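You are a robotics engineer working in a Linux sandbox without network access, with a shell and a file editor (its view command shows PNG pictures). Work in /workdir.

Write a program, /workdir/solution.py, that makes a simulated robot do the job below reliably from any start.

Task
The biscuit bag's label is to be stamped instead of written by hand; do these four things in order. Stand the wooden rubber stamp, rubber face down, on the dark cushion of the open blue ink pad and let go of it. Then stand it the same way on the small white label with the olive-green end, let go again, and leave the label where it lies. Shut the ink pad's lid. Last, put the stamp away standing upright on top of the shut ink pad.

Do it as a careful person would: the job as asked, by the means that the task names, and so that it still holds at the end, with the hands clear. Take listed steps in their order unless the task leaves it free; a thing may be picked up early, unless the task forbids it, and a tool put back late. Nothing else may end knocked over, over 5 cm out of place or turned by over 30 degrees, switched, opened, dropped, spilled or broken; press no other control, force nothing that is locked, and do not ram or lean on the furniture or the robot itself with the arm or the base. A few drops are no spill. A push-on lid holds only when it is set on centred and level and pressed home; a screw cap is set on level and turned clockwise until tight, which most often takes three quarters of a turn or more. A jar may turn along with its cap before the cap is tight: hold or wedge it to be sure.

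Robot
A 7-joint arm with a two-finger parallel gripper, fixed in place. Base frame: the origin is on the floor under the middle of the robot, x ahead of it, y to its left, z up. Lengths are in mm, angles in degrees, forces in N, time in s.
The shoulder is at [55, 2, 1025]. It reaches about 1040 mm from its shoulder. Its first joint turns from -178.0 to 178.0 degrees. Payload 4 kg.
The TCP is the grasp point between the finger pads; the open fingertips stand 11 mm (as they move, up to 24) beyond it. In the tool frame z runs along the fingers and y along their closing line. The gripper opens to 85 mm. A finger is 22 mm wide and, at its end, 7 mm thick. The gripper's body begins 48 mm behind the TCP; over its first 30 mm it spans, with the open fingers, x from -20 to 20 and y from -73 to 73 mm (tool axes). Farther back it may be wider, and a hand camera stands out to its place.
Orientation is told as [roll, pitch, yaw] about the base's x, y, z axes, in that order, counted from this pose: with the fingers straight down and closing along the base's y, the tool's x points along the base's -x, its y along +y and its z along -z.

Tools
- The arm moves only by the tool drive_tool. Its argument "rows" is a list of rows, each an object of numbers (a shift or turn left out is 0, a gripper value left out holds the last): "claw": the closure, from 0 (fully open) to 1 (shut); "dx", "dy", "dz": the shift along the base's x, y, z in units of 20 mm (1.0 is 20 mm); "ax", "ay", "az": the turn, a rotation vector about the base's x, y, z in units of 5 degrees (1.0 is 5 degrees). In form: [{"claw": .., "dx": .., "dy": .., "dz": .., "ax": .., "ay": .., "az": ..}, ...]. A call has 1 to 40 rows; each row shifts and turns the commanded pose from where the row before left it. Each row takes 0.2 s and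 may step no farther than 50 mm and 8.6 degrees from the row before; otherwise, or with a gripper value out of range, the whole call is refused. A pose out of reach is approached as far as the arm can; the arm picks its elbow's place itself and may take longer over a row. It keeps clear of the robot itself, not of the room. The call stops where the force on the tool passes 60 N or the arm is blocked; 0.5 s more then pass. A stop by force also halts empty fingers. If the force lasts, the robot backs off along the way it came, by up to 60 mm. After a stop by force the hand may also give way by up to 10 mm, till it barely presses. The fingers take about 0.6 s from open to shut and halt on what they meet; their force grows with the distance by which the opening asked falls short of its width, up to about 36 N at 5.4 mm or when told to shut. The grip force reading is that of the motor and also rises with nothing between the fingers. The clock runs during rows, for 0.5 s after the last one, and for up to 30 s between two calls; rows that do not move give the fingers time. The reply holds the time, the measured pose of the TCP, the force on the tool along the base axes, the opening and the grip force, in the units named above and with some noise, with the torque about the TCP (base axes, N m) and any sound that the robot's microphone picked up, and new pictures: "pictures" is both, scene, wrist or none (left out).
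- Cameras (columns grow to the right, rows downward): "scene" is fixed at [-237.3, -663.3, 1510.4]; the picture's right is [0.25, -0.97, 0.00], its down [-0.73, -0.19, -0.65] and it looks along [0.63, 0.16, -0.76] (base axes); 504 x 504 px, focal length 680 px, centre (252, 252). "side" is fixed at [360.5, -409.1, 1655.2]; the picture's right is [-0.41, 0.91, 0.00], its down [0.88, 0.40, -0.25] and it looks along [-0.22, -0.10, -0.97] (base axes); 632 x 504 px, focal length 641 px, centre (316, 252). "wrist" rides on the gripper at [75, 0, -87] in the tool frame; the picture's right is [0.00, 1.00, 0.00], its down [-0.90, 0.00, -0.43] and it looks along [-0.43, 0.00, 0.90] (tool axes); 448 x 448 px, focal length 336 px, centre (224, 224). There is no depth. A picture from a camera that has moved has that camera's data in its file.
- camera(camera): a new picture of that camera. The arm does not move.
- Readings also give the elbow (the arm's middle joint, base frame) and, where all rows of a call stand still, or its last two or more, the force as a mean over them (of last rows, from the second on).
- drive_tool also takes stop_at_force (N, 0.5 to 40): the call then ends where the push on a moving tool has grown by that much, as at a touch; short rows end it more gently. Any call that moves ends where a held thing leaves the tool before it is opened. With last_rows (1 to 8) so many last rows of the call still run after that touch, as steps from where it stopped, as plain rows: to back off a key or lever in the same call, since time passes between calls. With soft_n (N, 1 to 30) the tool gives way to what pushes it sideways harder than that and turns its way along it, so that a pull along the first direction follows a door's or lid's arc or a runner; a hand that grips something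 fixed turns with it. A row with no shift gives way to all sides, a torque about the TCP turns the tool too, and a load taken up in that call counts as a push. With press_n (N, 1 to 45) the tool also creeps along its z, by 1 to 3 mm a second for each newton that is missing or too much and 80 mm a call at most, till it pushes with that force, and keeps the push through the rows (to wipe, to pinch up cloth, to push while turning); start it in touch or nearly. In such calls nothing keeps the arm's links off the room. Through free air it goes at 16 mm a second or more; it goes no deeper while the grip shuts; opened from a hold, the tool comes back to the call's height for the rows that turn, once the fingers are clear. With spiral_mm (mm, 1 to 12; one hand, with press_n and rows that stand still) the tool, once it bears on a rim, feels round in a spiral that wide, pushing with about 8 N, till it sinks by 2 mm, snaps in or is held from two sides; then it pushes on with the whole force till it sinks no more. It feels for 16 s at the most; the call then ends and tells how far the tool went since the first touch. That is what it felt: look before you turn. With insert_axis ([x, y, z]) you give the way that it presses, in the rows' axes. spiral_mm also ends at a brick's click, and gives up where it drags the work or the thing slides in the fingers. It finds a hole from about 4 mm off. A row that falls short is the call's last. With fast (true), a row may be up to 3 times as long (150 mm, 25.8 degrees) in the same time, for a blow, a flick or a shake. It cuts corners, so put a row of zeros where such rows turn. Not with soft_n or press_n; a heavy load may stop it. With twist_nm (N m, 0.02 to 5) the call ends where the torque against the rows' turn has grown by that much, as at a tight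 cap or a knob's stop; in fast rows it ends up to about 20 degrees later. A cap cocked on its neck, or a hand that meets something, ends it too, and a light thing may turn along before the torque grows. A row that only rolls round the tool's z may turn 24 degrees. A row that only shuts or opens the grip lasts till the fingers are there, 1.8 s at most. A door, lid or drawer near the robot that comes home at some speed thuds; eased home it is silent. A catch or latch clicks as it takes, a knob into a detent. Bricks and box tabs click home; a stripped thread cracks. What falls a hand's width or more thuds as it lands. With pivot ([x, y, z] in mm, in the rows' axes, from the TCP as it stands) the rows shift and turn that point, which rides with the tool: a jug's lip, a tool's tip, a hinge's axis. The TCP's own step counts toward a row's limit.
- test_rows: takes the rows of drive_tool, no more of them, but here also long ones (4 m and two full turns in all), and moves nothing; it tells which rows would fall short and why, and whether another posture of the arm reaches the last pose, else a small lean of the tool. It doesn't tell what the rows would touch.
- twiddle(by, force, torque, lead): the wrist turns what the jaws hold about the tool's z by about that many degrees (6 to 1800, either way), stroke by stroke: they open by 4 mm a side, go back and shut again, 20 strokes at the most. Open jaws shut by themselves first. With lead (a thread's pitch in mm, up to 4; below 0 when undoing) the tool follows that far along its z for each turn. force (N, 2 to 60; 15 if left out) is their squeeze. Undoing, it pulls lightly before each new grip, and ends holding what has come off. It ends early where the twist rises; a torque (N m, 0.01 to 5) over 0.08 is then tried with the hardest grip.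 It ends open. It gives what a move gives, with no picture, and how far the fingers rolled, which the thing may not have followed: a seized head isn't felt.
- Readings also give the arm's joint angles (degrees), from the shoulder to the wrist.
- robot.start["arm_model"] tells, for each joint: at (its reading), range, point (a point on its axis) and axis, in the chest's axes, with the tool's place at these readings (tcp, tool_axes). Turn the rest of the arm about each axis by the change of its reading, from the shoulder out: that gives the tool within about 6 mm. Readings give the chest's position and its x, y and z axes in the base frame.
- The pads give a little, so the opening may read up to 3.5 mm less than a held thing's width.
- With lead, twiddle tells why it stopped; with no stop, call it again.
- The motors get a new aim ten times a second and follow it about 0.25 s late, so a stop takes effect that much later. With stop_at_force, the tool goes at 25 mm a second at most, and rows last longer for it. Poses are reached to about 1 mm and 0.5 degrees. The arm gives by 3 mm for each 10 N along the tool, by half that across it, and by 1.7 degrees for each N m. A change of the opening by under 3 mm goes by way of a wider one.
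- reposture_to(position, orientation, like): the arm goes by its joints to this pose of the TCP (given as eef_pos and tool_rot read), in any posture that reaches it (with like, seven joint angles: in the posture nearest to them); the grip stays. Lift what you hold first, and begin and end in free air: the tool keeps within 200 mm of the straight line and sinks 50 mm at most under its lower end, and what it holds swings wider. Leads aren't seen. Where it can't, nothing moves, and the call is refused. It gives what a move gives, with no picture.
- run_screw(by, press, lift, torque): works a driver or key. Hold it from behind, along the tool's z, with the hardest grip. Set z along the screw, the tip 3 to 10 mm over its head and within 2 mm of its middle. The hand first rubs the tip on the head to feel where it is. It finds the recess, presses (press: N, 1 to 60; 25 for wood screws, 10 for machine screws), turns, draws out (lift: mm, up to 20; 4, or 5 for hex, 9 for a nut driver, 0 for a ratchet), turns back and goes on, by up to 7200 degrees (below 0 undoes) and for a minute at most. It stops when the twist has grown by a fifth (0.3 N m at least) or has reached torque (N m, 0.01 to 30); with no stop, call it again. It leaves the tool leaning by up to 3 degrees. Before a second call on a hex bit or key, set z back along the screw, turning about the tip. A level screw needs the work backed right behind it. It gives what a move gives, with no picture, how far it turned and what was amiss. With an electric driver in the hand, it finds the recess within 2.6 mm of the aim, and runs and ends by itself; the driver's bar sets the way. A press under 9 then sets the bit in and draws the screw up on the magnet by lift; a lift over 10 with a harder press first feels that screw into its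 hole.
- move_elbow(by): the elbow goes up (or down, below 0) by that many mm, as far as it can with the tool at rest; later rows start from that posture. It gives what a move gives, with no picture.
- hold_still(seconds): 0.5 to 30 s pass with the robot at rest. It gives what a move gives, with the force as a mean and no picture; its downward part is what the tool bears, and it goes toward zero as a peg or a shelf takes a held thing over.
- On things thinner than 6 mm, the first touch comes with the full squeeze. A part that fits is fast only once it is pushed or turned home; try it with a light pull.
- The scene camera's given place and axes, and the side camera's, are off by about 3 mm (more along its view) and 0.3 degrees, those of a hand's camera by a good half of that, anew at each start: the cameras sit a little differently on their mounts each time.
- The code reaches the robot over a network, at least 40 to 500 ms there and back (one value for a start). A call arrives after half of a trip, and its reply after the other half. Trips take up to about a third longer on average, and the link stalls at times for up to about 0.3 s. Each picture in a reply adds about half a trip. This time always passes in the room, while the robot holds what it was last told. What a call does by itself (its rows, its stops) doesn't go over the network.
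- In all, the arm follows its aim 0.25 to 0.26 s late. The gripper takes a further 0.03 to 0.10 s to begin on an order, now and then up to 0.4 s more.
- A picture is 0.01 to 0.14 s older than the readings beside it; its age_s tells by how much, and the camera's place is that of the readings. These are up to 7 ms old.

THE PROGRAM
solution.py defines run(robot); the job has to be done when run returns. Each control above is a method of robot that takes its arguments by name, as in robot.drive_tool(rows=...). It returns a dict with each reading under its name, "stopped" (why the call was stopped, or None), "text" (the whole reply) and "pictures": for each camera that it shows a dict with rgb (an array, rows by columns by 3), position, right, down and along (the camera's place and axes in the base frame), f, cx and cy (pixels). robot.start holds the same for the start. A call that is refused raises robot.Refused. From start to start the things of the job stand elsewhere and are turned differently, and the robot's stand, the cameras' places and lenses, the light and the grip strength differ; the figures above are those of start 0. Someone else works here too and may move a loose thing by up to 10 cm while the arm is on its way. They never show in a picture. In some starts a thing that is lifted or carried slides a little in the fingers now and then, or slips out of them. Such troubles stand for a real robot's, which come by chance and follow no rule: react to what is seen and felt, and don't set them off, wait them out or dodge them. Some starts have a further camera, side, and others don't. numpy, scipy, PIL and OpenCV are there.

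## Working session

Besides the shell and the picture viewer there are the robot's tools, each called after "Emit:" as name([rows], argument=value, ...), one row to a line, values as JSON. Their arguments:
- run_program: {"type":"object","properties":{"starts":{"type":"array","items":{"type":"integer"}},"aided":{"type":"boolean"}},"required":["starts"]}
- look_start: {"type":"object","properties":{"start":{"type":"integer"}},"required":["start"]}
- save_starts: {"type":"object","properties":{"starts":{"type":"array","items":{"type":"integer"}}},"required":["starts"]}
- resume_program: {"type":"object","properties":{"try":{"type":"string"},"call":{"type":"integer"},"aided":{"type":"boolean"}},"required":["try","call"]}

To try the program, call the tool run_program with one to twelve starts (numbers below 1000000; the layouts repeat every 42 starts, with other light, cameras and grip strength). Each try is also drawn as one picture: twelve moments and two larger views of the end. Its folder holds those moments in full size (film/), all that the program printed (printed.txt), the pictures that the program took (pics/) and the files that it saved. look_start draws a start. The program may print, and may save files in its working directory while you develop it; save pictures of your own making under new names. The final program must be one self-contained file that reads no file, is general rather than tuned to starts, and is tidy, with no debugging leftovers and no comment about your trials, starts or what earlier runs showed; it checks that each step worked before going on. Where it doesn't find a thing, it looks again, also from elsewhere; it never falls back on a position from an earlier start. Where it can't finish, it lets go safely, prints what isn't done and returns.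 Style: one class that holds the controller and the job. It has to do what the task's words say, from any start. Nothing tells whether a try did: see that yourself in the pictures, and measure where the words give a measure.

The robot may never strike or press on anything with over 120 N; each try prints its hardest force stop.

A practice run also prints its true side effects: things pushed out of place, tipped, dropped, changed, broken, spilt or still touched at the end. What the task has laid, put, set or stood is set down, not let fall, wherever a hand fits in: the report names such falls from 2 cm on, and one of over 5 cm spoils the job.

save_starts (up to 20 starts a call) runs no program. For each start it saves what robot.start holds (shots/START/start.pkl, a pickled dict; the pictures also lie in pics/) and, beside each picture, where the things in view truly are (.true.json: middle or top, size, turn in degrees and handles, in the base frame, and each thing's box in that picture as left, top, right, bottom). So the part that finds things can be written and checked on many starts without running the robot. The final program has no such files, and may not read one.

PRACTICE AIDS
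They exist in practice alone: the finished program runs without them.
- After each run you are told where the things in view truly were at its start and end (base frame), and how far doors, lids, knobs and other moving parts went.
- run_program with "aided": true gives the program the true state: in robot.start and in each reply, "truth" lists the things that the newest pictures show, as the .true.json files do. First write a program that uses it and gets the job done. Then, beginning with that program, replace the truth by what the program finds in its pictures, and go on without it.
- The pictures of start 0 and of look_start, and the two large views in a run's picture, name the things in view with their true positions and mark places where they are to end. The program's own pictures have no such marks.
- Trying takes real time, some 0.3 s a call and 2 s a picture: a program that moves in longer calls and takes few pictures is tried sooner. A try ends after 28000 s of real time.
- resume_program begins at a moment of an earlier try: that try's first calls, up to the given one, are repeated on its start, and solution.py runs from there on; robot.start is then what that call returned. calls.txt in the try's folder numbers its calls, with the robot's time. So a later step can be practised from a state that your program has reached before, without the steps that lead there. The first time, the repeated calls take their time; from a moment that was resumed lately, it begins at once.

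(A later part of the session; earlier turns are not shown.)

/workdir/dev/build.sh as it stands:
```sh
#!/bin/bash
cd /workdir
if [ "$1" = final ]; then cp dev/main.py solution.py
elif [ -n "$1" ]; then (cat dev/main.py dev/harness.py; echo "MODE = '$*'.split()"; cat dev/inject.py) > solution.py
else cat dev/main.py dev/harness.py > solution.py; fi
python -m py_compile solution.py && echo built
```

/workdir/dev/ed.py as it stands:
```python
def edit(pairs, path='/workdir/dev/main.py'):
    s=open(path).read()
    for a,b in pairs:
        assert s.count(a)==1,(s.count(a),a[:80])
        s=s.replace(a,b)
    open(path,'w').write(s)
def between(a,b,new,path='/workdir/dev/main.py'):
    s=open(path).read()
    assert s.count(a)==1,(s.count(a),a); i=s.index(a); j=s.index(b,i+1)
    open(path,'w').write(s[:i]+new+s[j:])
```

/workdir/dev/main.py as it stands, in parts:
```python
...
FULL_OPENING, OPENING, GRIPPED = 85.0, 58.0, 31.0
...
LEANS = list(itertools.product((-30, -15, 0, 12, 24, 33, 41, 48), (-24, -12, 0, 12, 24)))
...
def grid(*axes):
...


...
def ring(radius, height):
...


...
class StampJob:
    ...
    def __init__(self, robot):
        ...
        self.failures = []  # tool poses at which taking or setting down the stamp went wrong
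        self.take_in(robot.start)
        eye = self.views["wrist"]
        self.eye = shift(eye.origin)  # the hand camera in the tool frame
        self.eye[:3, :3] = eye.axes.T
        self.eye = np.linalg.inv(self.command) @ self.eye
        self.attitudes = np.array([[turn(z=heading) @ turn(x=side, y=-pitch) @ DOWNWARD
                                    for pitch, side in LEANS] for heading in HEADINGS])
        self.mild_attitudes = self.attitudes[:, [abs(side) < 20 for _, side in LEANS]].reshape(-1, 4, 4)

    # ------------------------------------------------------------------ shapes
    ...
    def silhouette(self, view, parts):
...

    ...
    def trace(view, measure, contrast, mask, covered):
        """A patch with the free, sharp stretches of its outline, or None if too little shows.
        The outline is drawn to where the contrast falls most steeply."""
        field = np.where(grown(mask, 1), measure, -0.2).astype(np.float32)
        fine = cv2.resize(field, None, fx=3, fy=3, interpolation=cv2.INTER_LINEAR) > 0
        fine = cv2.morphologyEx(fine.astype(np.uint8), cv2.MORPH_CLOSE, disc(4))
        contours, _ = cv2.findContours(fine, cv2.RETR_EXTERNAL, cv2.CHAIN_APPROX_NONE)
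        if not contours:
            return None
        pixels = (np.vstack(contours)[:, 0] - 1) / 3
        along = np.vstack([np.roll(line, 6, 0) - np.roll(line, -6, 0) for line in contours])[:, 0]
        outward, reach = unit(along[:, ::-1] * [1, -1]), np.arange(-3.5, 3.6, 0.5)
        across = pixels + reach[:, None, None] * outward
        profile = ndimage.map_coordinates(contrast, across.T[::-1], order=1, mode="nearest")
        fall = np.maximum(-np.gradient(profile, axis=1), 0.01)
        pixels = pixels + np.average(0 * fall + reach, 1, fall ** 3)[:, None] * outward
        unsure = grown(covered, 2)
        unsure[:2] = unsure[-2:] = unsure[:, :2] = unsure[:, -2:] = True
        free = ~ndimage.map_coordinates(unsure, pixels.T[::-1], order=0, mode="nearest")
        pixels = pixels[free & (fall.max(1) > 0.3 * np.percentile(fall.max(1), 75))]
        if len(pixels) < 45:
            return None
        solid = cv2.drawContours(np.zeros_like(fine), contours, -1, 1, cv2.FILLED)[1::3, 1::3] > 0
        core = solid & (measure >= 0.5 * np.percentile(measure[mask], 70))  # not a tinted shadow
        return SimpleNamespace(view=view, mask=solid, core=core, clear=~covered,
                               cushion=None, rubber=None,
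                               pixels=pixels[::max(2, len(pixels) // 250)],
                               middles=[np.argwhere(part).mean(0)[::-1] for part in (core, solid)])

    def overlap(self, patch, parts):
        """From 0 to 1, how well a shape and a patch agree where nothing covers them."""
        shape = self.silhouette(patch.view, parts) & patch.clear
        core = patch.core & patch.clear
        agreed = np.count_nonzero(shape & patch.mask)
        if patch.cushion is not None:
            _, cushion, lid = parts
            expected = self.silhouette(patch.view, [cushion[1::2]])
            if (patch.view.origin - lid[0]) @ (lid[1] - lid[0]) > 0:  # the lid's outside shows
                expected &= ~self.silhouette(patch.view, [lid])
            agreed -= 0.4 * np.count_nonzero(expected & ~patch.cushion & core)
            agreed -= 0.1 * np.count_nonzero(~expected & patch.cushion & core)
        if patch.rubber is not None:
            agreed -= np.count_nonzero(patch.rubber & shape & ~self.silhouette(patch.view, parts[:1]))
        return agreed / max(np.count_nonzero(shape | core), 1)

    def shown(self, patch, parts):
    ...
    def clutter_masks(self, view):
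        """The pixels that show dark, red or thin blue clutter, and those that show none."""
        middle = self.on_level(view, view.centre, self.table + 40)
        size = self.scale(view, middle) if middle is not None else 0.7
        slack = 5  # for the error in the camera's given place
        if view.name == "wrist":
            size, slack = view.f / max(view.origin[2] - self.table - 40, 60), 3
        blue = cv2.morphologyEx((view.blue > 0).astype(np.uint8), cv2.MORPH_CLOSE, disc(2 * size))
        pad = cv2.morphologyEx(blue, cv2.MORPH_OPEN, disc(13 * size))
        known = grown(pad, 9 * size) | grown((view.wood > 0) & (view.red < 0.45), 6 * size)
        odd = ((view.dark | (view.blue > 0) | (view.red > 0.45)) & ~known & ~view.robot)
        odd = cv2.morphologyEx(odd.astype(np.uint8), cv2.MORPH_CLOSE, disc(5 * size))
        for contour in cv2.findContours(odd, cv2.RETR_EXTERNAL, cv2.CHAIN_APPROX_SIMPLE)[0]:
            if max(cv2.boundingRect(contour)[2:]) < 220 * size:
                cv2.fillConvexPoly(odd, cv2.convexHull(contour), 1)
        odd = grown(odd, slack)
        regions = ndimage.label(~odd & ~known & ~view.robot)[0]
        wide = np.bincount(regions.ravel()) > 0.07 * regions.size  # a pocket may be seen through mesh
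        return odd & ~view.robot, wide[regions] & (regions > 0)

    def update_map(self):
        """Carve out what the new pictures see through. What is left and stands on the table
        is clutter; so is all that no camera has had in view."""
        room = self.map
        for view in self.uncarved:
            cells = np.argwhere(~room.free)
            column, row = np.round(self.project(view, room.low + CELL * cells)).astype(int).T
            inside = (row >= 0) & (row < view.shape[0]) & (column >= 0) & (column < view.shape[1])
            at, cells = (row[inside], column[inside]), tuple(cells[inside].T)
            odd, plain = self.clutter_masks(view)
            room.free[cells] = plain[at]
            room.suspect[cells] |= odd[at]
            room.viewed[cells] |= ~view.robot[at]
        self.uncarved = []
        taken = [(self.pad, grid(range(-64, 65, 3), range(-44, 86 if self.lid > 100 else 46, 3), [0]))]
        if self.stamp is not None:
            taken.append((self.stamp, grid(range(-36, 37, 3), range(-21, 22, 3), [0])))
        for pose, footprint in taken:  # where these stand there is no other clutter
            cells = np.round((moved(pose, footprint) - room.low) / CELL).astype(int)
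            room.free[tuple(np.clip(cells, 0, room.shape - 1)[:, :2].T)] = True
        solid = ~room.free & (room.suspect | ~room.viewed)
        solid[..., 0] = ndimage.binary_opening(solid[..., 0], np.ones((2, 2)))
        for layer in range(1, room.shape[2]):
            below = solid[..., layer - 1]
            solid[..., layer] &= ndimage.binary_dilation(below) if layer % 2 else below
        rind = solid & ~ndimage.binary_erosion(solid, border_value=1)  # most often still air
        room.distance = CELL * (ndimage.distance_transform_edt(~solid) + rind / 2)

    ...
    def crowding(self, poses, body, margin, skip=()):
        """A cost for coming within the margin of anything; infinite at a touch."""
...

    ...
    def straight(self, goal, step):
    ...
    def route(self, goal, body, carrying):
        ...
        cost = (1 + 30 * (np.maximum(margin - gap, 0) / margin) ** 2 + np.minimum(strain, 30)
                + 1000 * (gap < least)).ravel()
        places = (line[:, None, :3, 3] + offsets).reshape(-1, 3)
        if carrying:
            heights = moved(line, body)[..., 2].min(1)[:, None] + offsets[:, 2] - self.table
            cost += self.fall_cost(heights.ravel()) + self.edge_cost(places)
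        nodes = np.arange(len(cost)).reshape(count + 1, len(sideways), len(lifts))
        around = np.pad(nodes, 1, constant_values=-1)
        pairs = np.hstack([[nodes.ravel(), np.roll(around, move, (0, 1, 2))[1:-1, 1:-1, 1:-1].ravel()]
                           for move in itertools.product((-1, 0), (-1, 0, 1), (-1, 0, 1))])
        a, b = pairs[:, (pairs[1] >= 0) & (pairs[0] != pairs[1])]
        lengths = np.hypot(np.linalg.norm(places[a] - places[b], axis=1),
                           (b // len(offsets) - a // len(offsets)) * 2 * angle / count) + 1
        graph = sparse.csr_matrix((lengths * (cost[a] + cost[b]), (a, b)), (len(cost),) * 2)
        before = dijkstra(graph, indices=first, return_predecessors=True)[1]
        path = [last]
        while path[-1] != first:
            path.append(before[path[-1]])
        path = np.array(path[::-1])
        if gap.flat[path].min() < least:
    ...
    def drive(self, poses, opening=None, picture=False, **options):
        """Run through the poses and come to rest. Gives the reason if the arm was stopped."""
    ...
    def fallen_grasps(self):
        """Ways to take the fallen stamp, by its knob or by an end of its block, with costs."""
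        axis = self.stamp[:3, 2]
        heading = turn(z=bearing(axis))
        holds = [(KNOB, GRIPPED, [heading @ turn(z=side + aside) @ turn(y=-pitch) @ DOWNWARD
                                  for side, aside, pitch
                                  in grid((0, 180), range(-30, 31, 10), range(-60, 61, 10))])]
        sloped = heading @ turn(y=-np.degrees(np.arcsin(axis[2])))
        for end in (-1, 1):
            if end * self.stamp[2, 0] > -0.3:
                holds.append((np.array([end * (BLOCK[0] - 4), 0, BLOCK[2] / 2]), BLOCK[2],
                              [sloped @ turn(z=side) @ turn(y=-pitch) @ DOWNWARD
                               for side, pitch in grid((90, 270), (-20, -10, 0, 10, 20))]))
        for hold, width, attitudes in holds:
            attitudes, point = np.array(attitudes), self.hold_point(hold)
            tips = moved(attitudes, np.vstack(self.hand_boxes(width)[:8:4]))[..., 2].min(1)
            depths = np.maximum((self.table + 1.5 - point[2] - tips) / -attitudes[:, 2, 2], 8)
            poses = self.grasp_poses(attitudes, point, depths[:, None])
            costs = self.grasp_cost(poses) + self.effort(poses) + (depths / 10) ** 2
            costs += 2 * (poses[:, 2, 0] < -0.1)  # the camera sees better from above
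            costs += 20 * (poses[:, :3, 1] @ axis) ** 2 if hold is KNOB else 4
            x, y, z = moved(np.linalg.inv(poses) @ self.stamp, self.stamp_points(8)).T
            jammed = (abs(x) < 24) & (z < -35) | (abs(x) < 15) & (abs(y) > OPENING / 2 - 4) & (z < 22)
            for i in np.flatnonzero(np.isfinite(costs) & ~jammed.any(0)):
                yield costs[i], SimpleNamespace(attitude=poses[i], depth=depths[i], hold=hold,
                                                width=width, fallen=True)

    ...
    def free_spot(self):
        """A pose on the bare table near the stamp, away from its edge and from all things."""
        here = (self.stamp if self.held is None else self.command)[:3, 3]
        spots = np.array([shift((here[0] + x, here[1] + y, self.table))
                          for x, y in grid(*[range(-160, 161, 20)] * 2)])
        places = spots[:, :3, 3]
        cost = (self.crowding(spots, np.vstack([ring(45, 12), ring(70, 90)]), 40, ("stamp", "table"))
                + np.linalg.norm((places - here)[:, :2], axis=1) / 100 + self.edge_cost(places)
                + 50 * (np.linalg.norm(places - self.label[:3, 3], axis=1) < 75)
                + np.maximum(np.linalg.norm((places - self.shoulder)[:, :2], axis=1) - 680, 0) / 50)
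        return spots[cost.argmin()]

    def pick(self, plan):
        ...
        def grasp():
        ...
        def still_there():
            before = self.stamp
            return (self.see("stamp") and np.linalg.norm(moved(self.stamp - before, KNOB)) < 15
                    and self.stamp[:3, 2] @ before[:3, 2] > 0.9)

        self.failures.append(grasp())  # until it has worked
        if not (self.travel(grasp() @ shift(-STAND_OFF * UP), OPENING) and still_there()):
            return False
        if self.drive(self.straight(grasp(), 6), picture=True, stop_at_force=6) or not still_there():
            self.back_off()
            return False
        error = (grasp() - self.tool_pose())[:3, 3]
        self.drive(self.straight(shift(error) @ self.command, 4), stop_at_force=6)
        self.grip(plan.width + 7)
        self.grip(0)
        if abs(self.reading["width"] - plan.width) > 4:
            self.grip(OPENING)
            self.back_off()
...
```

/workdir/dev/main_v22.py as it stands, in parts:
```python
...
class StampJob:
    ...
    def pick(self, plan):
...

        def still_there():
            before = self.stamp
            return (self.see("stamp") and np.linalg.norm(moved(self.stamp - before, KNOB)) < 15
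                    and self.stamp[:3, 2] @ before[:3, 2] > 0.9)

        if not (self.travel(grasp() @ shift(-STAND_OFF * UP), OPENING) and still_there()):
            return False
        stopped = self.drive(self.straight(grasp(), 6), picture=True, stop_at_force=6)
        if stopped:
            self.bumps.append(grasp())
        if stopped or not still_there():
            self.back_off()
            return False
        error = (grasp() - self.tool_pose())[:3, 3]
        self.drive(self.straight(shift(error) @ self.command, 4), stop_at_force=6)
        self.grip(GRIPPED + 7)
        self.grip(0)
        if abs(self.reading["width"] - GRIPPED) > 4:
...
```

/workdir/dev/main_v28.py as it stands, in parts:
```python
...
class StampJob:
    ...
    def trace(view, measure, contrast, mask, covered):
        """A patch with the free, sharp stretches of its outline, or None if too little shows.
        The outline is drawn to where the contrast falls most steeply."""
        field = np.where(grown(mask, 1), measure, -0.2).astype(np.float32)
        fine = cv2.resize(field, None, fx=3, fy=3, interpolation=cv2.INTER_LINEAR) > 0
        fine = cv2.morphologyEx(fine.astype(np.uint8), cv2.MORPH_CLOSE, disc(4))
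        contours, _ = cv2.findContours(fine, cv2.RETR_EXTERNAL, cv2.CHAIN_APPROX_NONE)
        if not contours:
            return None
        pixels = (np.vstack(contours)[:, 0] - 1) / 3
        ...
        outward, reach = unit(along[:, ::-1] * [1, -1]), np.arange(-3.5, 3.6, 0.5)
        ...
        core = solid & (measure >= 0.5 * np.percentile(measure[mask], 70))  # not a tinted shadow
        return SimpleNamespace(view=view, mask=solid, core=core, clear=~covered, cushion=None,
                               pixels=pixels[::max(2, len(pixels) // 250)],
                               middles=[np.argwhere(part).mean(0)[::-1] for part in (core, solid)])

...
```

Emit:
run_program(starts=[884,885,886,887,888,889,890,891], aided=true)

```text
start 884: the program ran to its end; ended at 231 s after 90 calls; force stops 0; side effects: none; picture: runs/035_start884/film.png
truly, at the start (base frame, mm): rubber stamp middle [43.0, -477.0, 789.0], turned -121.0 degrees; ink pad middle [342.0, -538.0, 757.0], turned -73.0 degrees; sticky label middle [-5.0, -725.0, 752.0], turned -171.0 degrees; ink pad lid middle [397.0, -521.0, 788.0], turned to 115.1 degrees (shut 0.0, open 180.0); tongs middle [619.0, -300.0, 765.0], turned -129.0 degrees; kitchen scale tare button middle [589.0, -533.0, 769.0], slid to -0.0 (shut 0.0, open 2.0)
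truly, at the end (base frame, mm): rubber stamp middle [340.0, -538.0, 805.0], turned -73.0 degrees; ink pad middle [339.0, -539.0, 757.0], turned -73.0 degrees; sticky label middle [-5.0, -725.0, 752.0], turned -171.0 degrees; ink pad lid middle [339.0, -539.0, 765.0], turned to -0.0 degrees (shut 0.0, open 180.0); blue marker pen middle [190.0, -725.0, 822.0], turned -102.0 degrees; mesh pen holder middle [151.0, -725.0, 796.0], turned -131.0 degrees; kitchen scale middle [690.0, -548.0, 759.0], turned -131.0 degrees; tongs middle [619.0, -300.0, 765.0], turned -129.0 degrees; backing paper middle [-5.0, -725.0, 750.0], turned -171.0 degrees
truly, parts that move: ink pad lid turns from 0 (shut) to 180 (open) degrees: 115.1 at the start, -0 to 115.2 on the way, -0 at the end; kitchen scale tare button slides from 0 (shut) to 2 (open) mm: -0 at the start, -0 to -0 on the way, -0 at the end
Done: find the ink pad, the label and the stamp.
The stamp has left the fingers.
The stamp has left the fingers.
Done: stand the stamp on the cushion.
Done: stand the stamp on the label.
Done: shut the lid.
Done: stand the stamp on the shut ink pad.

start 885: the program ran to its end; ended at 279 s after 95 calls; force stops 0; side effects: none; picture: runs/035_start885/film.png
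truly, at the start (base frame, mm): rubber stamp middle [469.0, -374.0, 789.0], turned 94.0 degrees; ink pad middle [390.0, -224.0, 757.0], turned -103.0 degrees; sticky label middle [494.0, -563.0, 752.0], turned 67.0 degrees; ink pad lid middle [446.0, -237.0, 788.0], turned to 115.1 degrees (shut 0.0, open 180.0); backing paper middle [494.0, -563.0, 750.0], turned 67.0 degrees; pillow biscuit middle [459.0, -729.0, 755.0], turned -69.0 degrees
truly, at the end (base frame, mm): rubber stamp middle [388.0, -224.0, 805.0], turned 76.0 degrees; ink pad middle [388.0, -223.0, 757.0], turned -103.0 degrees; sticky label middle [494.0, -563.0, 752.0], turned 67.0 degrees; ink pad lid middle [388.0, -223.0, 765.0], turned to -0.0 degrees (shut 0.0, open 180.0); backing paper middle [494.0, -563.0, 750.0], turned 67.0 degrees; blue marker pen middle [646.0, -546.0, 822.0], turned -57.0 degrees
truly, parts that move: ink pad lid turns from 0 (shut) to 180 (open) degrees: 115.1 at the start, -0 to 115.2 on the way, -0 at the end
Done: find the ink pad, the label and the stamp.
Done: stand the stamp on the cushion.
Done: stand the stamp on the label.
Done: shut the lid.
The stamp has left the fingers.
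Done: stand the stamp on the shut ink pad.

start 886: the program ran to its end; ended at 196 s after 78 calls; force stops 0; side effects: none; picture: runs/035_start886/film.png
truly, at the start (base frame, mm): rubber stamp middle [62.0, -466.0, 789.0], turned -65.0 degrees; ink pad middle [238.0, -432.0, 757.0], turned -52.0 degrees; sticky label middle [15.0, -644.0, 752.0], turned 21.0 degrees; ink pad lid middle [283.0, -396.0, 788.0], turned to 115.1 degrees (shut 0.0, open 180.0); backing paper middle [15.0, -644.0, 750.0], turned 21.0 degrees; blue marker pen middle [103.0, -741.0, 822.0], turned -102.0 degrees; mesh pen holder middle [64.0, -742.0, 796.0], turned -131.0 degrees; blue marker cap middle [92.0, -752.0, 768.0], turned -102.0 degrees; pillow biscuit middle [-226.0, -805.0, 755.0], turned -114.0 degrees
truly, at the end (base frame, mm): rubber stamp middle [234.0, -435.0, 805.0], turned -61.0 degrees; ink pad middle [236.0, -434.0, 757.0], turned -52.0 degrees; sticky label middle [15.0, -644.0, 752.0], turned 21.0 degrees; ink pad lid middle [236.0, -434.0, 765.0], turned to -0.0 degrees (shut 0.0, open 180.0); backing paper middle [15.0, -644.0, 750.0], turned 21.0 degrees; mesh pen holder middle [64.0, -742.0, 796.0], turned -131.0 degrees
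truly, parts that move: ink pad lid turns from 0 (shut) to 180 (open) degrees: 115.1 at the start, -0 to 115.2 on the way, -0 at the end
Done: find the ink pad, the label and the stamp.
Done: stand the stamp on the cushion.
Done: stand the stamp on the label.
Done: shut the lid.
The stamp has left the fingers.
Done: stand the stamp on the shut ink pad.

start 887: the program ran to its end; ended at 365 s after 131 calls; force stops 0; side effects: none; picture: runs/035_start887/film.png
truly, at the start (base frame, mm): rubber stamp middle [70.0, -541.0, 789.0], turned 83.0 degrees; ink pad middle [367.0, -566.0, 757.0], turned 100.0 degrees; sticky label middle [46.0, -688.0, 752.0], turned -133.0 degrees; ink pad lid middle [311.0, -576.0, 788.0], turned to 115.1 degrees (shut 0.0, open 180.0); backing paper middle [46.0, -688.0, 750.0], turned -133.0 degrees; blue marker pen middle [89.0, -825.0, 822.0], turned -102.0 degrees; mesh pen holder middle [51.0, -826.0, 796.0], turned -131.0 degrees
truly, at the end (base frame, mm): rubber stamp middle [373.0, -565.0, 805.0], turned 99.0 degrees; ink pad middle [372.0, -565.0, 757.0], turned 99.0 degrees; sticky label middle [46.0, -688.0, 752.0], turned -133.0 degrees; ink pad lid middle [372.0, -565.0, 765.0], turned to -0.0 degrees (shut 0.0, open 180.0); kitchen scale tare button middle [589.0, -533.0, 769.0], slid to -0.0 (shut 0.0, open 2.0); blue marker pen middle [89.0, -825.0, 822.0], turned -102.0 degrees; backing paper middle [46.0, -688.0, 750.0], turned -133.0 degrees; kitchen scale middle [690.0, -548.0, 759.0], turned -131.0 degrees; blue marker cap middle [78.0, -836.0, 768.0], turned -102.0 degrees; mesh pen holder middle [51.0, -826.0, 796.0], turned -131.0 degrees; tongs middle [619.0, -300.0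, 765.0], turned -129.0 degrees
truly, parts that move: ink pad lid turns from 0 (shut) to 180 (open) degrees: 115.1 at the start, -0 to 115.3 on the way, -0 at the end; kitchen scale tare button slides from 0 (shut) to 2 (open) mm: -0 at the start, -0 to -0 on the way, -0 at the end
Done: find the ink pad, the label and the stamp.
Done: stand the stamp on the cushion.
The stamp has left the fingers.
The stamp has left the fingers.
Done: stand the stamp on the label.
Done: shut the lid.
Done: stand the stamp on the shut ink pad.

start 888: the program ran to its end; ended at 261 s after 95 calls; force stops 0; side effects: none; picture: runs/035_start888/film.png
truly, at the start (base frame, mm): rubber stamp middle [21.0, -473.0, 789.0], turned -168.0 degrees; ink pad middle [89.0, -554.0, 757.0], turned 136.0 degrees; sticky label middle [51.0, -718.0, 752.0], turned 22.0 degrees; ink pad lid middle [49.0, -595.0, 788.0], turned to 115.1 degrees (shut 0.0, open 180.0); blue marker pen middle [154.0, -761.0, 822.0], turned -102.0 degrees; mesh pen holder middle [115.0, -762.0, 796.0], turned -131.0 degrees; backing paper middle [51.0, -718.0, 750.0], turned 22.0 degrees; blue marker cap middle [143.0, -772.0, 768.0], turned -102.0 degrees
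truly, at the end (base frame, mm): rubber stamp middle [91.0, -550.0, 805.0], turned 125.0 degrees; ink pad middle [90.0, -553.0, 757.0], turned 136.0 degrees; sticky label middle [51.0, -718.0, 752.0], turned 22.0 degrees; ink pad lid middle [90.0, -553.0, 765.0], turned to -0.0 degrees (shut 0.0, open 180.0); blue marker pen middle [154.0, -761.0, 822.0], turned -102.0 degrees; backing paper middle [51.0, -718.0, 750.0], turned 22.0 degrees; mesh pen holder middle [115.0, -762.0, 796.0], turned -131.0 degrees; blue marker cap middle [143.0, -772.0, 768.0], turned -102.0 degrees
truly, parts that move: ink pad lid turns from 0 (shut) to 180 (open) degrees: 115.1 at the start, -0 to 115.2 on the way, -0 at the end
Done: find the ink pad, the label and the stamp.
The stamp has left the fingers.
Done: stand the stamp on the cushion.
Done: stand the stamp on the label.
Done: shut the lid.
Done: stand the stamp on the shut ink pad.

start 889: the program ran to its end; ended at 267 s after 95 calls; force stops 0; side effects: none; picture: runs/035_start889/film.png
truly, at the start (base frame, mm): rubber stamp middle [423.0, -333.0, 789.0], turned -85.0 degrees; ink pad middle [573.0, -262.0, 757.0], turned -19.0 degrees; sticky label middle [461.0, -509.0, 752.0], turned 97.0 degrees; ink pad lid middle [592.0, -208.0, 788.0], turned to 115.1 degrees (shut 0.0, open 180.0); backing paper middle [461.0, -509.0, 750.0], turned 97.0 degrees; pillow biscuit middle [409.0, -729.0, 755.0], turned -69.0 degrees; blue marker pen middle [596.0, -552.0, 822.0], turned -57.0 degrees; mesh pen holder middle [570.0, -580.0, 796.0], turned -86.0 degrees; pillow biscuit middle [427.0, -735.0, 755.0], turned 16.0 degrees; pillow biscuit middle [440.0, -734.0, 767.0], turned 23.0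 degrees
truly, at the end (base frame, mm): rubber stamp middle [573.0, -263.0, 805.0], turned -18.0 degrees; ink pad middle [573.0, -263.0, 757.0], turned -20.0 degrees; sticky label middle [461.0, -509.0, 752.0], turned 97.0 degrees; ink pad lid middle [573.0, -263.0, 765.0], turned to -0.0 degrees (shut 0.0, open 180.0); blue marker pen middle [596.0, -552.0, 822.0], turned -57.0 degrees; backing paper middle [461.0, -509.0, 750.0], turned 97.0 degrees; mesh pen holder middle [570.0, -580.0, 796.0], turned -86.0 degrees; blue marker cap middle [596.0, -568.0, 768.0], turned -57.0 degrees
truly, parts that move: ink pad lid turns from 0 (shut) to 180 (open) degrees: 115.1 at the start, -0 to 115.2 on the way, -0 at the end
Done: find the ink pad, the label and the stamp.
Done: stand the stamp on the cushion.
Done: stand the stamp on the label.
Done: shut the lid.
The stamp has left the fingers.
Done: stand the stamp on the shut ink pad.

start 890: the program ran to its end; ended at 303 s after 113 calls; force stops 0; side effects: none; picture: runs/035_start890/film.png
truly, at the start (base frame, mm): rubber stamp middle [64.0, -524.0, 789.0], turned 158.0 degrees; ink pad middle [251.0, -403.0, 757.0], turned 2.0 degrees; sticky label middle [-8.0, -735.0, 752.0], turned 164.0 degrees; ink pad lid middle [249.0, -346.0, 788.0], turned to 115.1 degrees (shut 0.0, open 180.0); blue marker pen middle [152.0, -763.0, 822.0], turned -102.0 degrees; mesh pen holder middle [113.0, -764.0, 796.0], turned -131.0 degrees; blue marker cap middle [141.0, -774.0, 768.0], turned -102.0 degrees; backing paper middle [-8.0, -735.0, 750.0], turned 164.0 degrees
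truly, at the end (base frame, mm): rubber stamp middle [251.0, -407.0, 805.0], turned -178.0 degrees; ink pad middle [251.0, -407.0, 757.0], turned 2.0 degrees; sticky label middle [-8.0, -735.0, 752.0], turned 164.0 degrees; ink pad lid middle [251.0, -407.0, 765.0], turned to -0.0 degrees (shut 0.0, open 180.0); blue marker pen middle [152.0, -763.0, 822.0], turned -102.0 degrees; mesh pen holder middle [113.0, -764.0, 796.0], turned -131.0 degrees; blue marker cap middle [141.0, -774.0, 768.0], turned -102.0 degrees; backing paper middle [-8.0, -735.0, 750.0], turned 164.0 degrees
truly, parts that move: ink pad lid turns from 0 (shut) to 180 (open) degrees: 115.1 at the start, -0 to 115.2 on the way, -0 at the end
Done: find the ink pad, the label and the stamp.
The stamp has left the fingers.
Done: stand the stamp on the cushion.
Done: stand the stamp on the label.
Done: shut the lid.
Done: stand the stamp on the shut ink pad.

start 891: the program ran to its end; ended at 252 s after 95 calls; force stops 0; side effects: none; picture: runs/035_start891/film.png
truly, at the start (base frame, mm): rubber stamp middle [142.0, -586.0, 789.0], turned 33.0 degrees; ink pad middle [273.0, -706.0, 757.0], turned -47.0 degrees; sticky label middle [170.0, -846.0, 752.0], turned 78.0 degrees; ink pad lid middle [316.0, -667.0, 788.0], turned to 115.1 degrees (shut 0.0, open 180.0)
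truly, at the end (base frame, mm): rubber stamp middle [273.0, -708.0, 805.0], turned -46.0 degrees; ink pad middle [272.0, -709.0, 757.0], turned -47.0 degrees; sticky label middle [170.0, -846.0, 752.0], turned 78.0 degrees; ink pad lid middle [272.0, -709.0, 765.0], turned to -0.0 degrees (shut 0.0, open 180.0); backing paper middle [170.0, -846.0, 750.0], turned 78.0 degrees; blue marker pen middle [105.0, -880.0, 822.0], turned -102.0 degrees; mesh pen holder middle [67.0, -881.0, 796.0], turned -131.0 degrees; blue marker cap middle [94.0, -891.0, 768.0], turned -102.0 degrees; kitchen scale tare button middle [624.0, -568.0, 769.0], slid to -0.0 (shut 0.0, open 2.0)
truly, parts that move: ink pad lid turns from 0 (shut) to 180 (open) degrees: 115.1 at the start, -0 to 115.2 on the way, -0 at the end; kitchen scale tare button slides from 0 (shut) to 2 (open) mm: -0 at the start, -0 to -0 on the way, -0 at the end
Done: find the ink pad, the label and the stamp.
Done: stand the stamp on the cushion.
Done: stand the stamp on the label.
Done: shut the lid.
The stamp has left the fingers.
Done: stand the stamp on the shut ink pad.
```

```bash
cd /workdir; python dev/brief.py runs/035_*; dev/build.sh dropx >/dev/null; python - <<'EOF'
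print([ (i+1,len(l)) for i,l in enumerate(open('/workdir/dev/main.py').read().split('\n')) if len(l)>100])
EOF
python -m pyflakes dev/main.py 2>&1 | head
```

```text
035_start884 |cus #drop1 placeF fallen |cus R(knob,up) fallen SLIP |cus |lab lid:pressed |lid
035_start885 lr |cus |lab lid:pressed |lid #drop3 placeF fallen |lid R(knob,up) fallen |lid
035_start886 lr |cus |lab lid:pressed |lid #drop3 placeF |lid
035_start887 lr |cus |lab #drop2 placeF fallen |cus R(knob,up) fallen |cus |lab placeF SLIP |cus |lab lid:pressed |lid
035_start888 lr |cus #drop1 placeF fallen |cus R(knob,up) fallen |cus |lab lid:pressed |lid
035_start889 lr |cus |lab mend lid:pressed |lid #drop3 placeF fallen |lid R(knob,up) fallen |lid
035_start890 lr |cus #drop1 placeF fallen |cus R(knob,lay) fallen |cus R(knob,up) fallen mend |cus |lab lid:pressed |lid
035_start891 lr |cus |lab lid:pressed |lid #drop3 placeF fallen |lid R(knob,up) fallen mend |lid
[(146, 104), (348, 102), (784, 102), (801, 103), (939, 102), (1141, 102), (1164, 101), (1183, 101)]
python3.13: No module named pyflakes
```

```bash
cd /workdir; for r in 884 887; do echo == $r; grep -v "loose\|  spot\|heights" runs/035_start$r/log.txt | sed 's/ j=\[[^]]*\]//' | grep -B$([ $r = 884 ] && echo 7 || echo 22) -A4 "held thing left" | cut -c1-185; done
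```

```text
== 884
  66.4 p16    drive n=1 op=None {'stop_at_force': 6} -> [ 237.2 -503.7  777.5] z[-0.5   0.05 -0.87] roll -130 off 2.1/0.3 w=58.5 g=0.2 F=[0.0, -0.1, 0.3] 
  67.8 p16    drive n=2 op=38.0  -> [ 237.2 -503.7  777.6] z[-0.5   0.05 -0.87] roll -130 off 2.0/0.3 w=38.3 g=0.1 F=[0.0, 0.0, 0.4] 
  69.1 p16    drive n=2 op=0  -> [ 237.2 -503.8  777.7] z[-0.49  0.05 -0.87] roll -130 off 2.0/0.4 w=30.7 g=29.1 F=[0.3, 0.0, -0.1] 
  70.9 p17    drive n=5 op=None  -> [ 237.7 -504.1  802. ] z[-0.49  0.05 -0.87] roll -130 off 1.4/0.4 w=30.7 g=28.6 F=[-0.5, -0.6, -0.2] 
  70.9 p17    held True [ 170.1 -496.1  790.8] yaw 83.2 tilt 91.8 ERR [-3.2  0.3 -0.4] 0.2 truetilt 89 knob [-0.3  0.1 14.9]
  70.9 p17   <pick True 3.1s
  70.9 p17   >put_down
  78.7 p19    drive n=25 op=None  -> [ 188.4 -500.   847.1] z[ 0.77 -0.27 -0.58] roll -95 off 5.8/7.6 w=0.0 g=22.0 F=[-0.5, -0.4, 0.4] STOP in row 24: the held thing left the tool; the 
  80.7 p20   drive n=5 op=None  -> [ 143.9 -483.2  882.2] z[ 0.76 -0.27 -0.58] roll -89 off 1.5/0.2 w=0.0 g=21.4 F=[0.1, 0.2, 0.5] 
  80.7 p20   >find stamp
  90.4 p23    drive n=23 op=85.0  -> [ 210.4 -445.7  917.7] z[-0.31 -0.26 -0.91] roll -85 off 1.7/0.1 w=85.1 g=0.0 F=[0.6, 0.4, -0.1] 
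  90.4 p23    see stamp True [ 163.6 -479.5  749.9] yaw 34.3 tilt 0.6 ERR [-1.7 -0.8 -0.1] 0.3 truetilt 0 
== 887
 191.8 p40   >put_down
 191.8 p40   see stamp True [ 367.6 -567.   760.9] yaw 98.3 tilt 1.2 ERR [-4.   0.5 -3.1] 1.3 truetilt 0 
 191.8 p40   see pad True [ 364.6 -566.   746.7] yaw 99.6 tilt 0.0 ERR [-2.4 -0.  -3.3] -0.4 truetilt 0 lid 117
 191.8 p40  <transfer True 5.5s
 191.8 p40  >transfer label
 191.8 p40   >plan_transfer label
 191.8 p40   <plan_transfer {'attitude': [[-0.34, -0.94, 0.0], [0.2, -0.07, -0.98]], 'depth': array([1.]), 'hold': array([ 0.,  0., 61.]), 'width': 31.0, 'fallen': False, 'skew': np.int
 191.8 p40   >pick
 196.2 p41    drive n=6 op=58.0  -> [ 354.4 -561.4  880.9] z[ 0.19 -0.08 -0.98] roll 46 off 0.9/0.3 w=58.3 g=0.2 F=[0.0, 0.1, 0.7] 
 196.2 p41    see stamp True [ 369.8 -566.7  760.9] yaw 97.0 tilt 1.7 ERR [-2.3  0.6 -3.1] 0.0 truetilt 0 
 199.7 p42    drive n=11 op=None {'stop_at_force': 6} -> [ 368.4 -565.   821.8] z[ 0.19 -0.08 -0.98] roll 45 off 1.7/0.3 w=58.3 g=0.1 F=[-0.3, -0.8, -0.5] 
 199.7 p42    see stamp True [ 368.3 -566.9  761.1] yaw 97.5 tilt 1.3 ERR [-3.5  0.5 -2.9] 0.5 truetilt 0 
 201.3 p42    drive n=1 op=None {'stop_at_force': 6} -> [ 366.4 -566.2  823.4] z[ 0.19 -0.08 -0.98] roll 45 off 1.4/0.3 w=58.3 g=0.1 F=[-1.0, -0.5, 1.0] 
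 202.8 p42    drive n=2 op=38.0  -> [ 366.4 -566.2  823.4] z[ 0.19 -0.08 -0.98] roll 45 off 1.4/0.3 w=37.9 g=0.0 F=[-0.2, 0.3, -0.7] 
 204.2 p42    drive n=2 op=0  -> [ 366.4 -566.2  823.6] z[ 0.19 -0.08 -0.98] roll 45 off 1.3/0.3 w=30.9 g=39.1 F=[-0.1, -0.5, 0.6] 
 206.1 p43    drive n=5 op=None  -> [ 367.  -567.4  849.1] z[ 0.19 -0.08 -0.98] roll 45 off 1.2/0.3 w=30.9 g=38.9 F=[-0.3, -0.3, -0.6] 
 206.1 p43    held True [ 368.8 -570.   786.8] yaw 97.9 tilt 1.9 ERR [-3.  -0.  -2.2] 0.9 truetilt 0 knob [0.5 0.9 1.4]
 206.1 p43   <pick True 1.0s
 206.1 p43   >place label 180
 215.2 p44    drive n=35 op=None  -> [ 112.2 -643.7  849. ] z[ 0.03 -0.24 -0.97] roll 15 off 15.6/1.6 w=0.0 g=28.8 F=[4.0, 0.4, 18.5] 
 215.2 p44   <place False 1.1s
 215.2 p44   >put_down
 216.7 p46   drive n=6 op=None  -> [ 106.4 -635.   859.8] z[ 0.02 -0.22 -0.97] roll 15 off 47.9/1.2 w=0.0 g=31.3 F=[-0.7, 0.0, 1.7] STOP in row 4: the held thing left the tool; the comm
 216.7 p46   >find stamp
 222.4 p49    drive n=6 op=85.0  -> [  96.8 -601.   914.8] z[ 0.14 -0.38 -0.91] roll 20 off 1.7/0.2 w=85.3 g=0.1 F=[0.2, -1.0, 0.2] 
 222.4 p49    see stamp True [ 114.7 -653.7  746.7] yaw 50.9 tilt 0.6 ERR [-0.3  0.9 -3.3] -0.1 truetilt 0 
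 222.4 p49   >find label
```

```bash
cd /workdir/dev; cat > /tmp/e.py <<'EOF'
from ed import *
edit([
('''        self.mild_attitudes = self.attitudes[:, [abs(side) < 20 for _, side in LEANS]].reshape(-1, 4, 4)
''','''        mild = [abs(side) < 20 for _, side in LEANS]
        self.mild_attitudes = self.attitudes[:, mild].reshape(-1, 4, 4)
'''),
('''        if patch.rubber is not None:
            agreed -= np.count_nonzero(patch.rubber & shape & ~self.silhouette(patch.view, parts[:1]))
''','''        if patch.rubber is not None:
            block = self.silhouette(patch.view, parts[:1])
            agreed -= np.count_nonzero(patch.rubber & shape & ~block)
'''),
('''        wide = np.bincount(regions.ravel()) > 0.07 * regions.size  # a pocket may be seen through mesh
''','''        wide = np.bincount(regions.ravel()) > 0.07 * regions.size  # not a gap in a mesh
'''),
('''        taken = [(self.pad, grid(range(-64, 65, 3), range(-44, 86 if self.lid > 100 else 46, 3), [0]))]
''','''        back = 86 if self.lid > 100 else 46
        taken = [(self.pad, grid(range(-64, 65, 3), range(-44, back, 3), [0]))]
'''),
('''        pairs = np.hstack([[nodes.ravel(), np.roll(around, move, (0, 1, 2))[1:-1, 1:-1, 1:-1].ravel()]
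                           for move in itertools.product((-1, 0), (-1, 0, 1), (-1, 0, 1))])
''','''        pairs = np.hstack([
            [nodes.ravel(), np.roll(around, move, (0, 1, 2))[1:-1, 1:-1, 1:-1].ravel()]
            for move in itertools.product((-1, 0), (-1, 0, 1), (-1, 0, 1))])
'''),
('''            jammed = (abs(x) < 24) & (z < -35) | (abs(x) < 15) & (abs(y) > OPENING / 2 - 4) & (z < 22)
            for i in np.flatnonzero(np.isfinite(costs) & ~jammed.any(0)):
''','''            at_palm = (abs(x) < 24) & (z < -35)
            at_fingers = (abs(x) < 15) & (abs(y) > OPENING / 2 - 4) & (z < 22)
            for i in np.flatnonzero(np.isfinite(costs) & ~(at_palm | at_fingers).any(0)):
'''),
('''        cost = (self.crowding(spots, np.vstack([ring(45, 12), ring(70, 90)]), 40, ("stamp", "table"))
''','''        room = np.vstack([ring(45, 12), ring(70, 90)])
        cost = (self.crowding(spots, room, 40, ("stamp", "table"))
'''),
('''        if self.drive(self.straight(grasp(), 6), picture=True, stop_at_force=6) or not still_there():
''','''        stopped = self.drive(self.straight(grasp(), 6), picture=True, stop_at_force=6)
        if stopped or not still_there():
'''),
('''clear=~covered,
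                               cushion=None, rubber=None,
                               pixels=pixels[::max(2, len(pixels) // 250)],
''','''clear=~covered, cushion=None,
                               rubber=None, pixels=pixels[::max(2, len(pixels) // 250)],
'''),
])
EOF
PYTHONPATH=. python /tmp/e.py; python - <<'EOF'
import ast,re
s=open('main.py').read(); t=ast.parse(s)
print([(i+1,len(l)) for i,l in enumerate(s.split('\n')) if len(l)>100], len(s.split('\n')))
names=[n.name for n in ast.walk(t) if isinstance(n,ast.FunctionDef)]+[x.id for n in t.body if isinstance(n,ast.Assign) for x in ast.walk(n.targets[0]) if isinstance(x,ast.Name)]+[(a.asname or a.name) for n in t.body if isinstance(n,(ast.Import,ast.ImportFrom)) for a in n.names]
print('unused',[n for n in names if len(re.findall(r'\b'+n+r'\b',s))<2])
for f in ast.walk(t):
    if isinstance(f,ast.FunctionDef):
        st={n.id for n in ast.walk(f) if isinstance(n,ast.Name) and isinstance(n.ctx,ast.Store)}|{a.arg for a in f.args.args}; ld={n.id for n in ast.walk(f) if isinstance(n,ast.Name) and isinstance(n.ctx,ast.Load)}
        if st-ld-{'_'}: print(f.name,st-ld-{'_'})
attrs=set(re.findall(r'\.(\w+)\s*=[^=]',s)); print('attr once',[a for a in attrs if len(re.findall(r'\.'+a+r'\b',s))<2])
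print([l.strip() for l in s.split('\n') if re.search(r'truth|trial|start \d|debug|TODO|open\(',l)])
EOF
```

```text
[] 1517
unused ['__init__']
attr once []
['aside = np.clip(moved(self.held, self.grasp.hold)[1], -4, 4)  # in truth they centre it']
```

```bash
cd /workdir; cat dev/build.sh; grep -n "truth" dev/main.py; wc -l dev/main.py; ls runs | tail -5
```

```text
#!/bin/bash
cd /workdir
if [ "$1" = final ]; then cp dev/main.py solution.py
elif [ -n "$1" ]; then (cat dev/main.py dev/harness.py; echo "MODE = '$*'.split()"; cat dev/inject.py) > solution.py
else cat dev/main.py dev/harness.py > solution.py; fi
python -m py_compile solution.py && echo built
1212:        aside = np.clip(moved(self.held, self.grasp.hold)[1], -4, 4)  # in truth they centre it
1516 dev/main.py
035_start887
035_start888
035_start889
035_start890
035_start891
```

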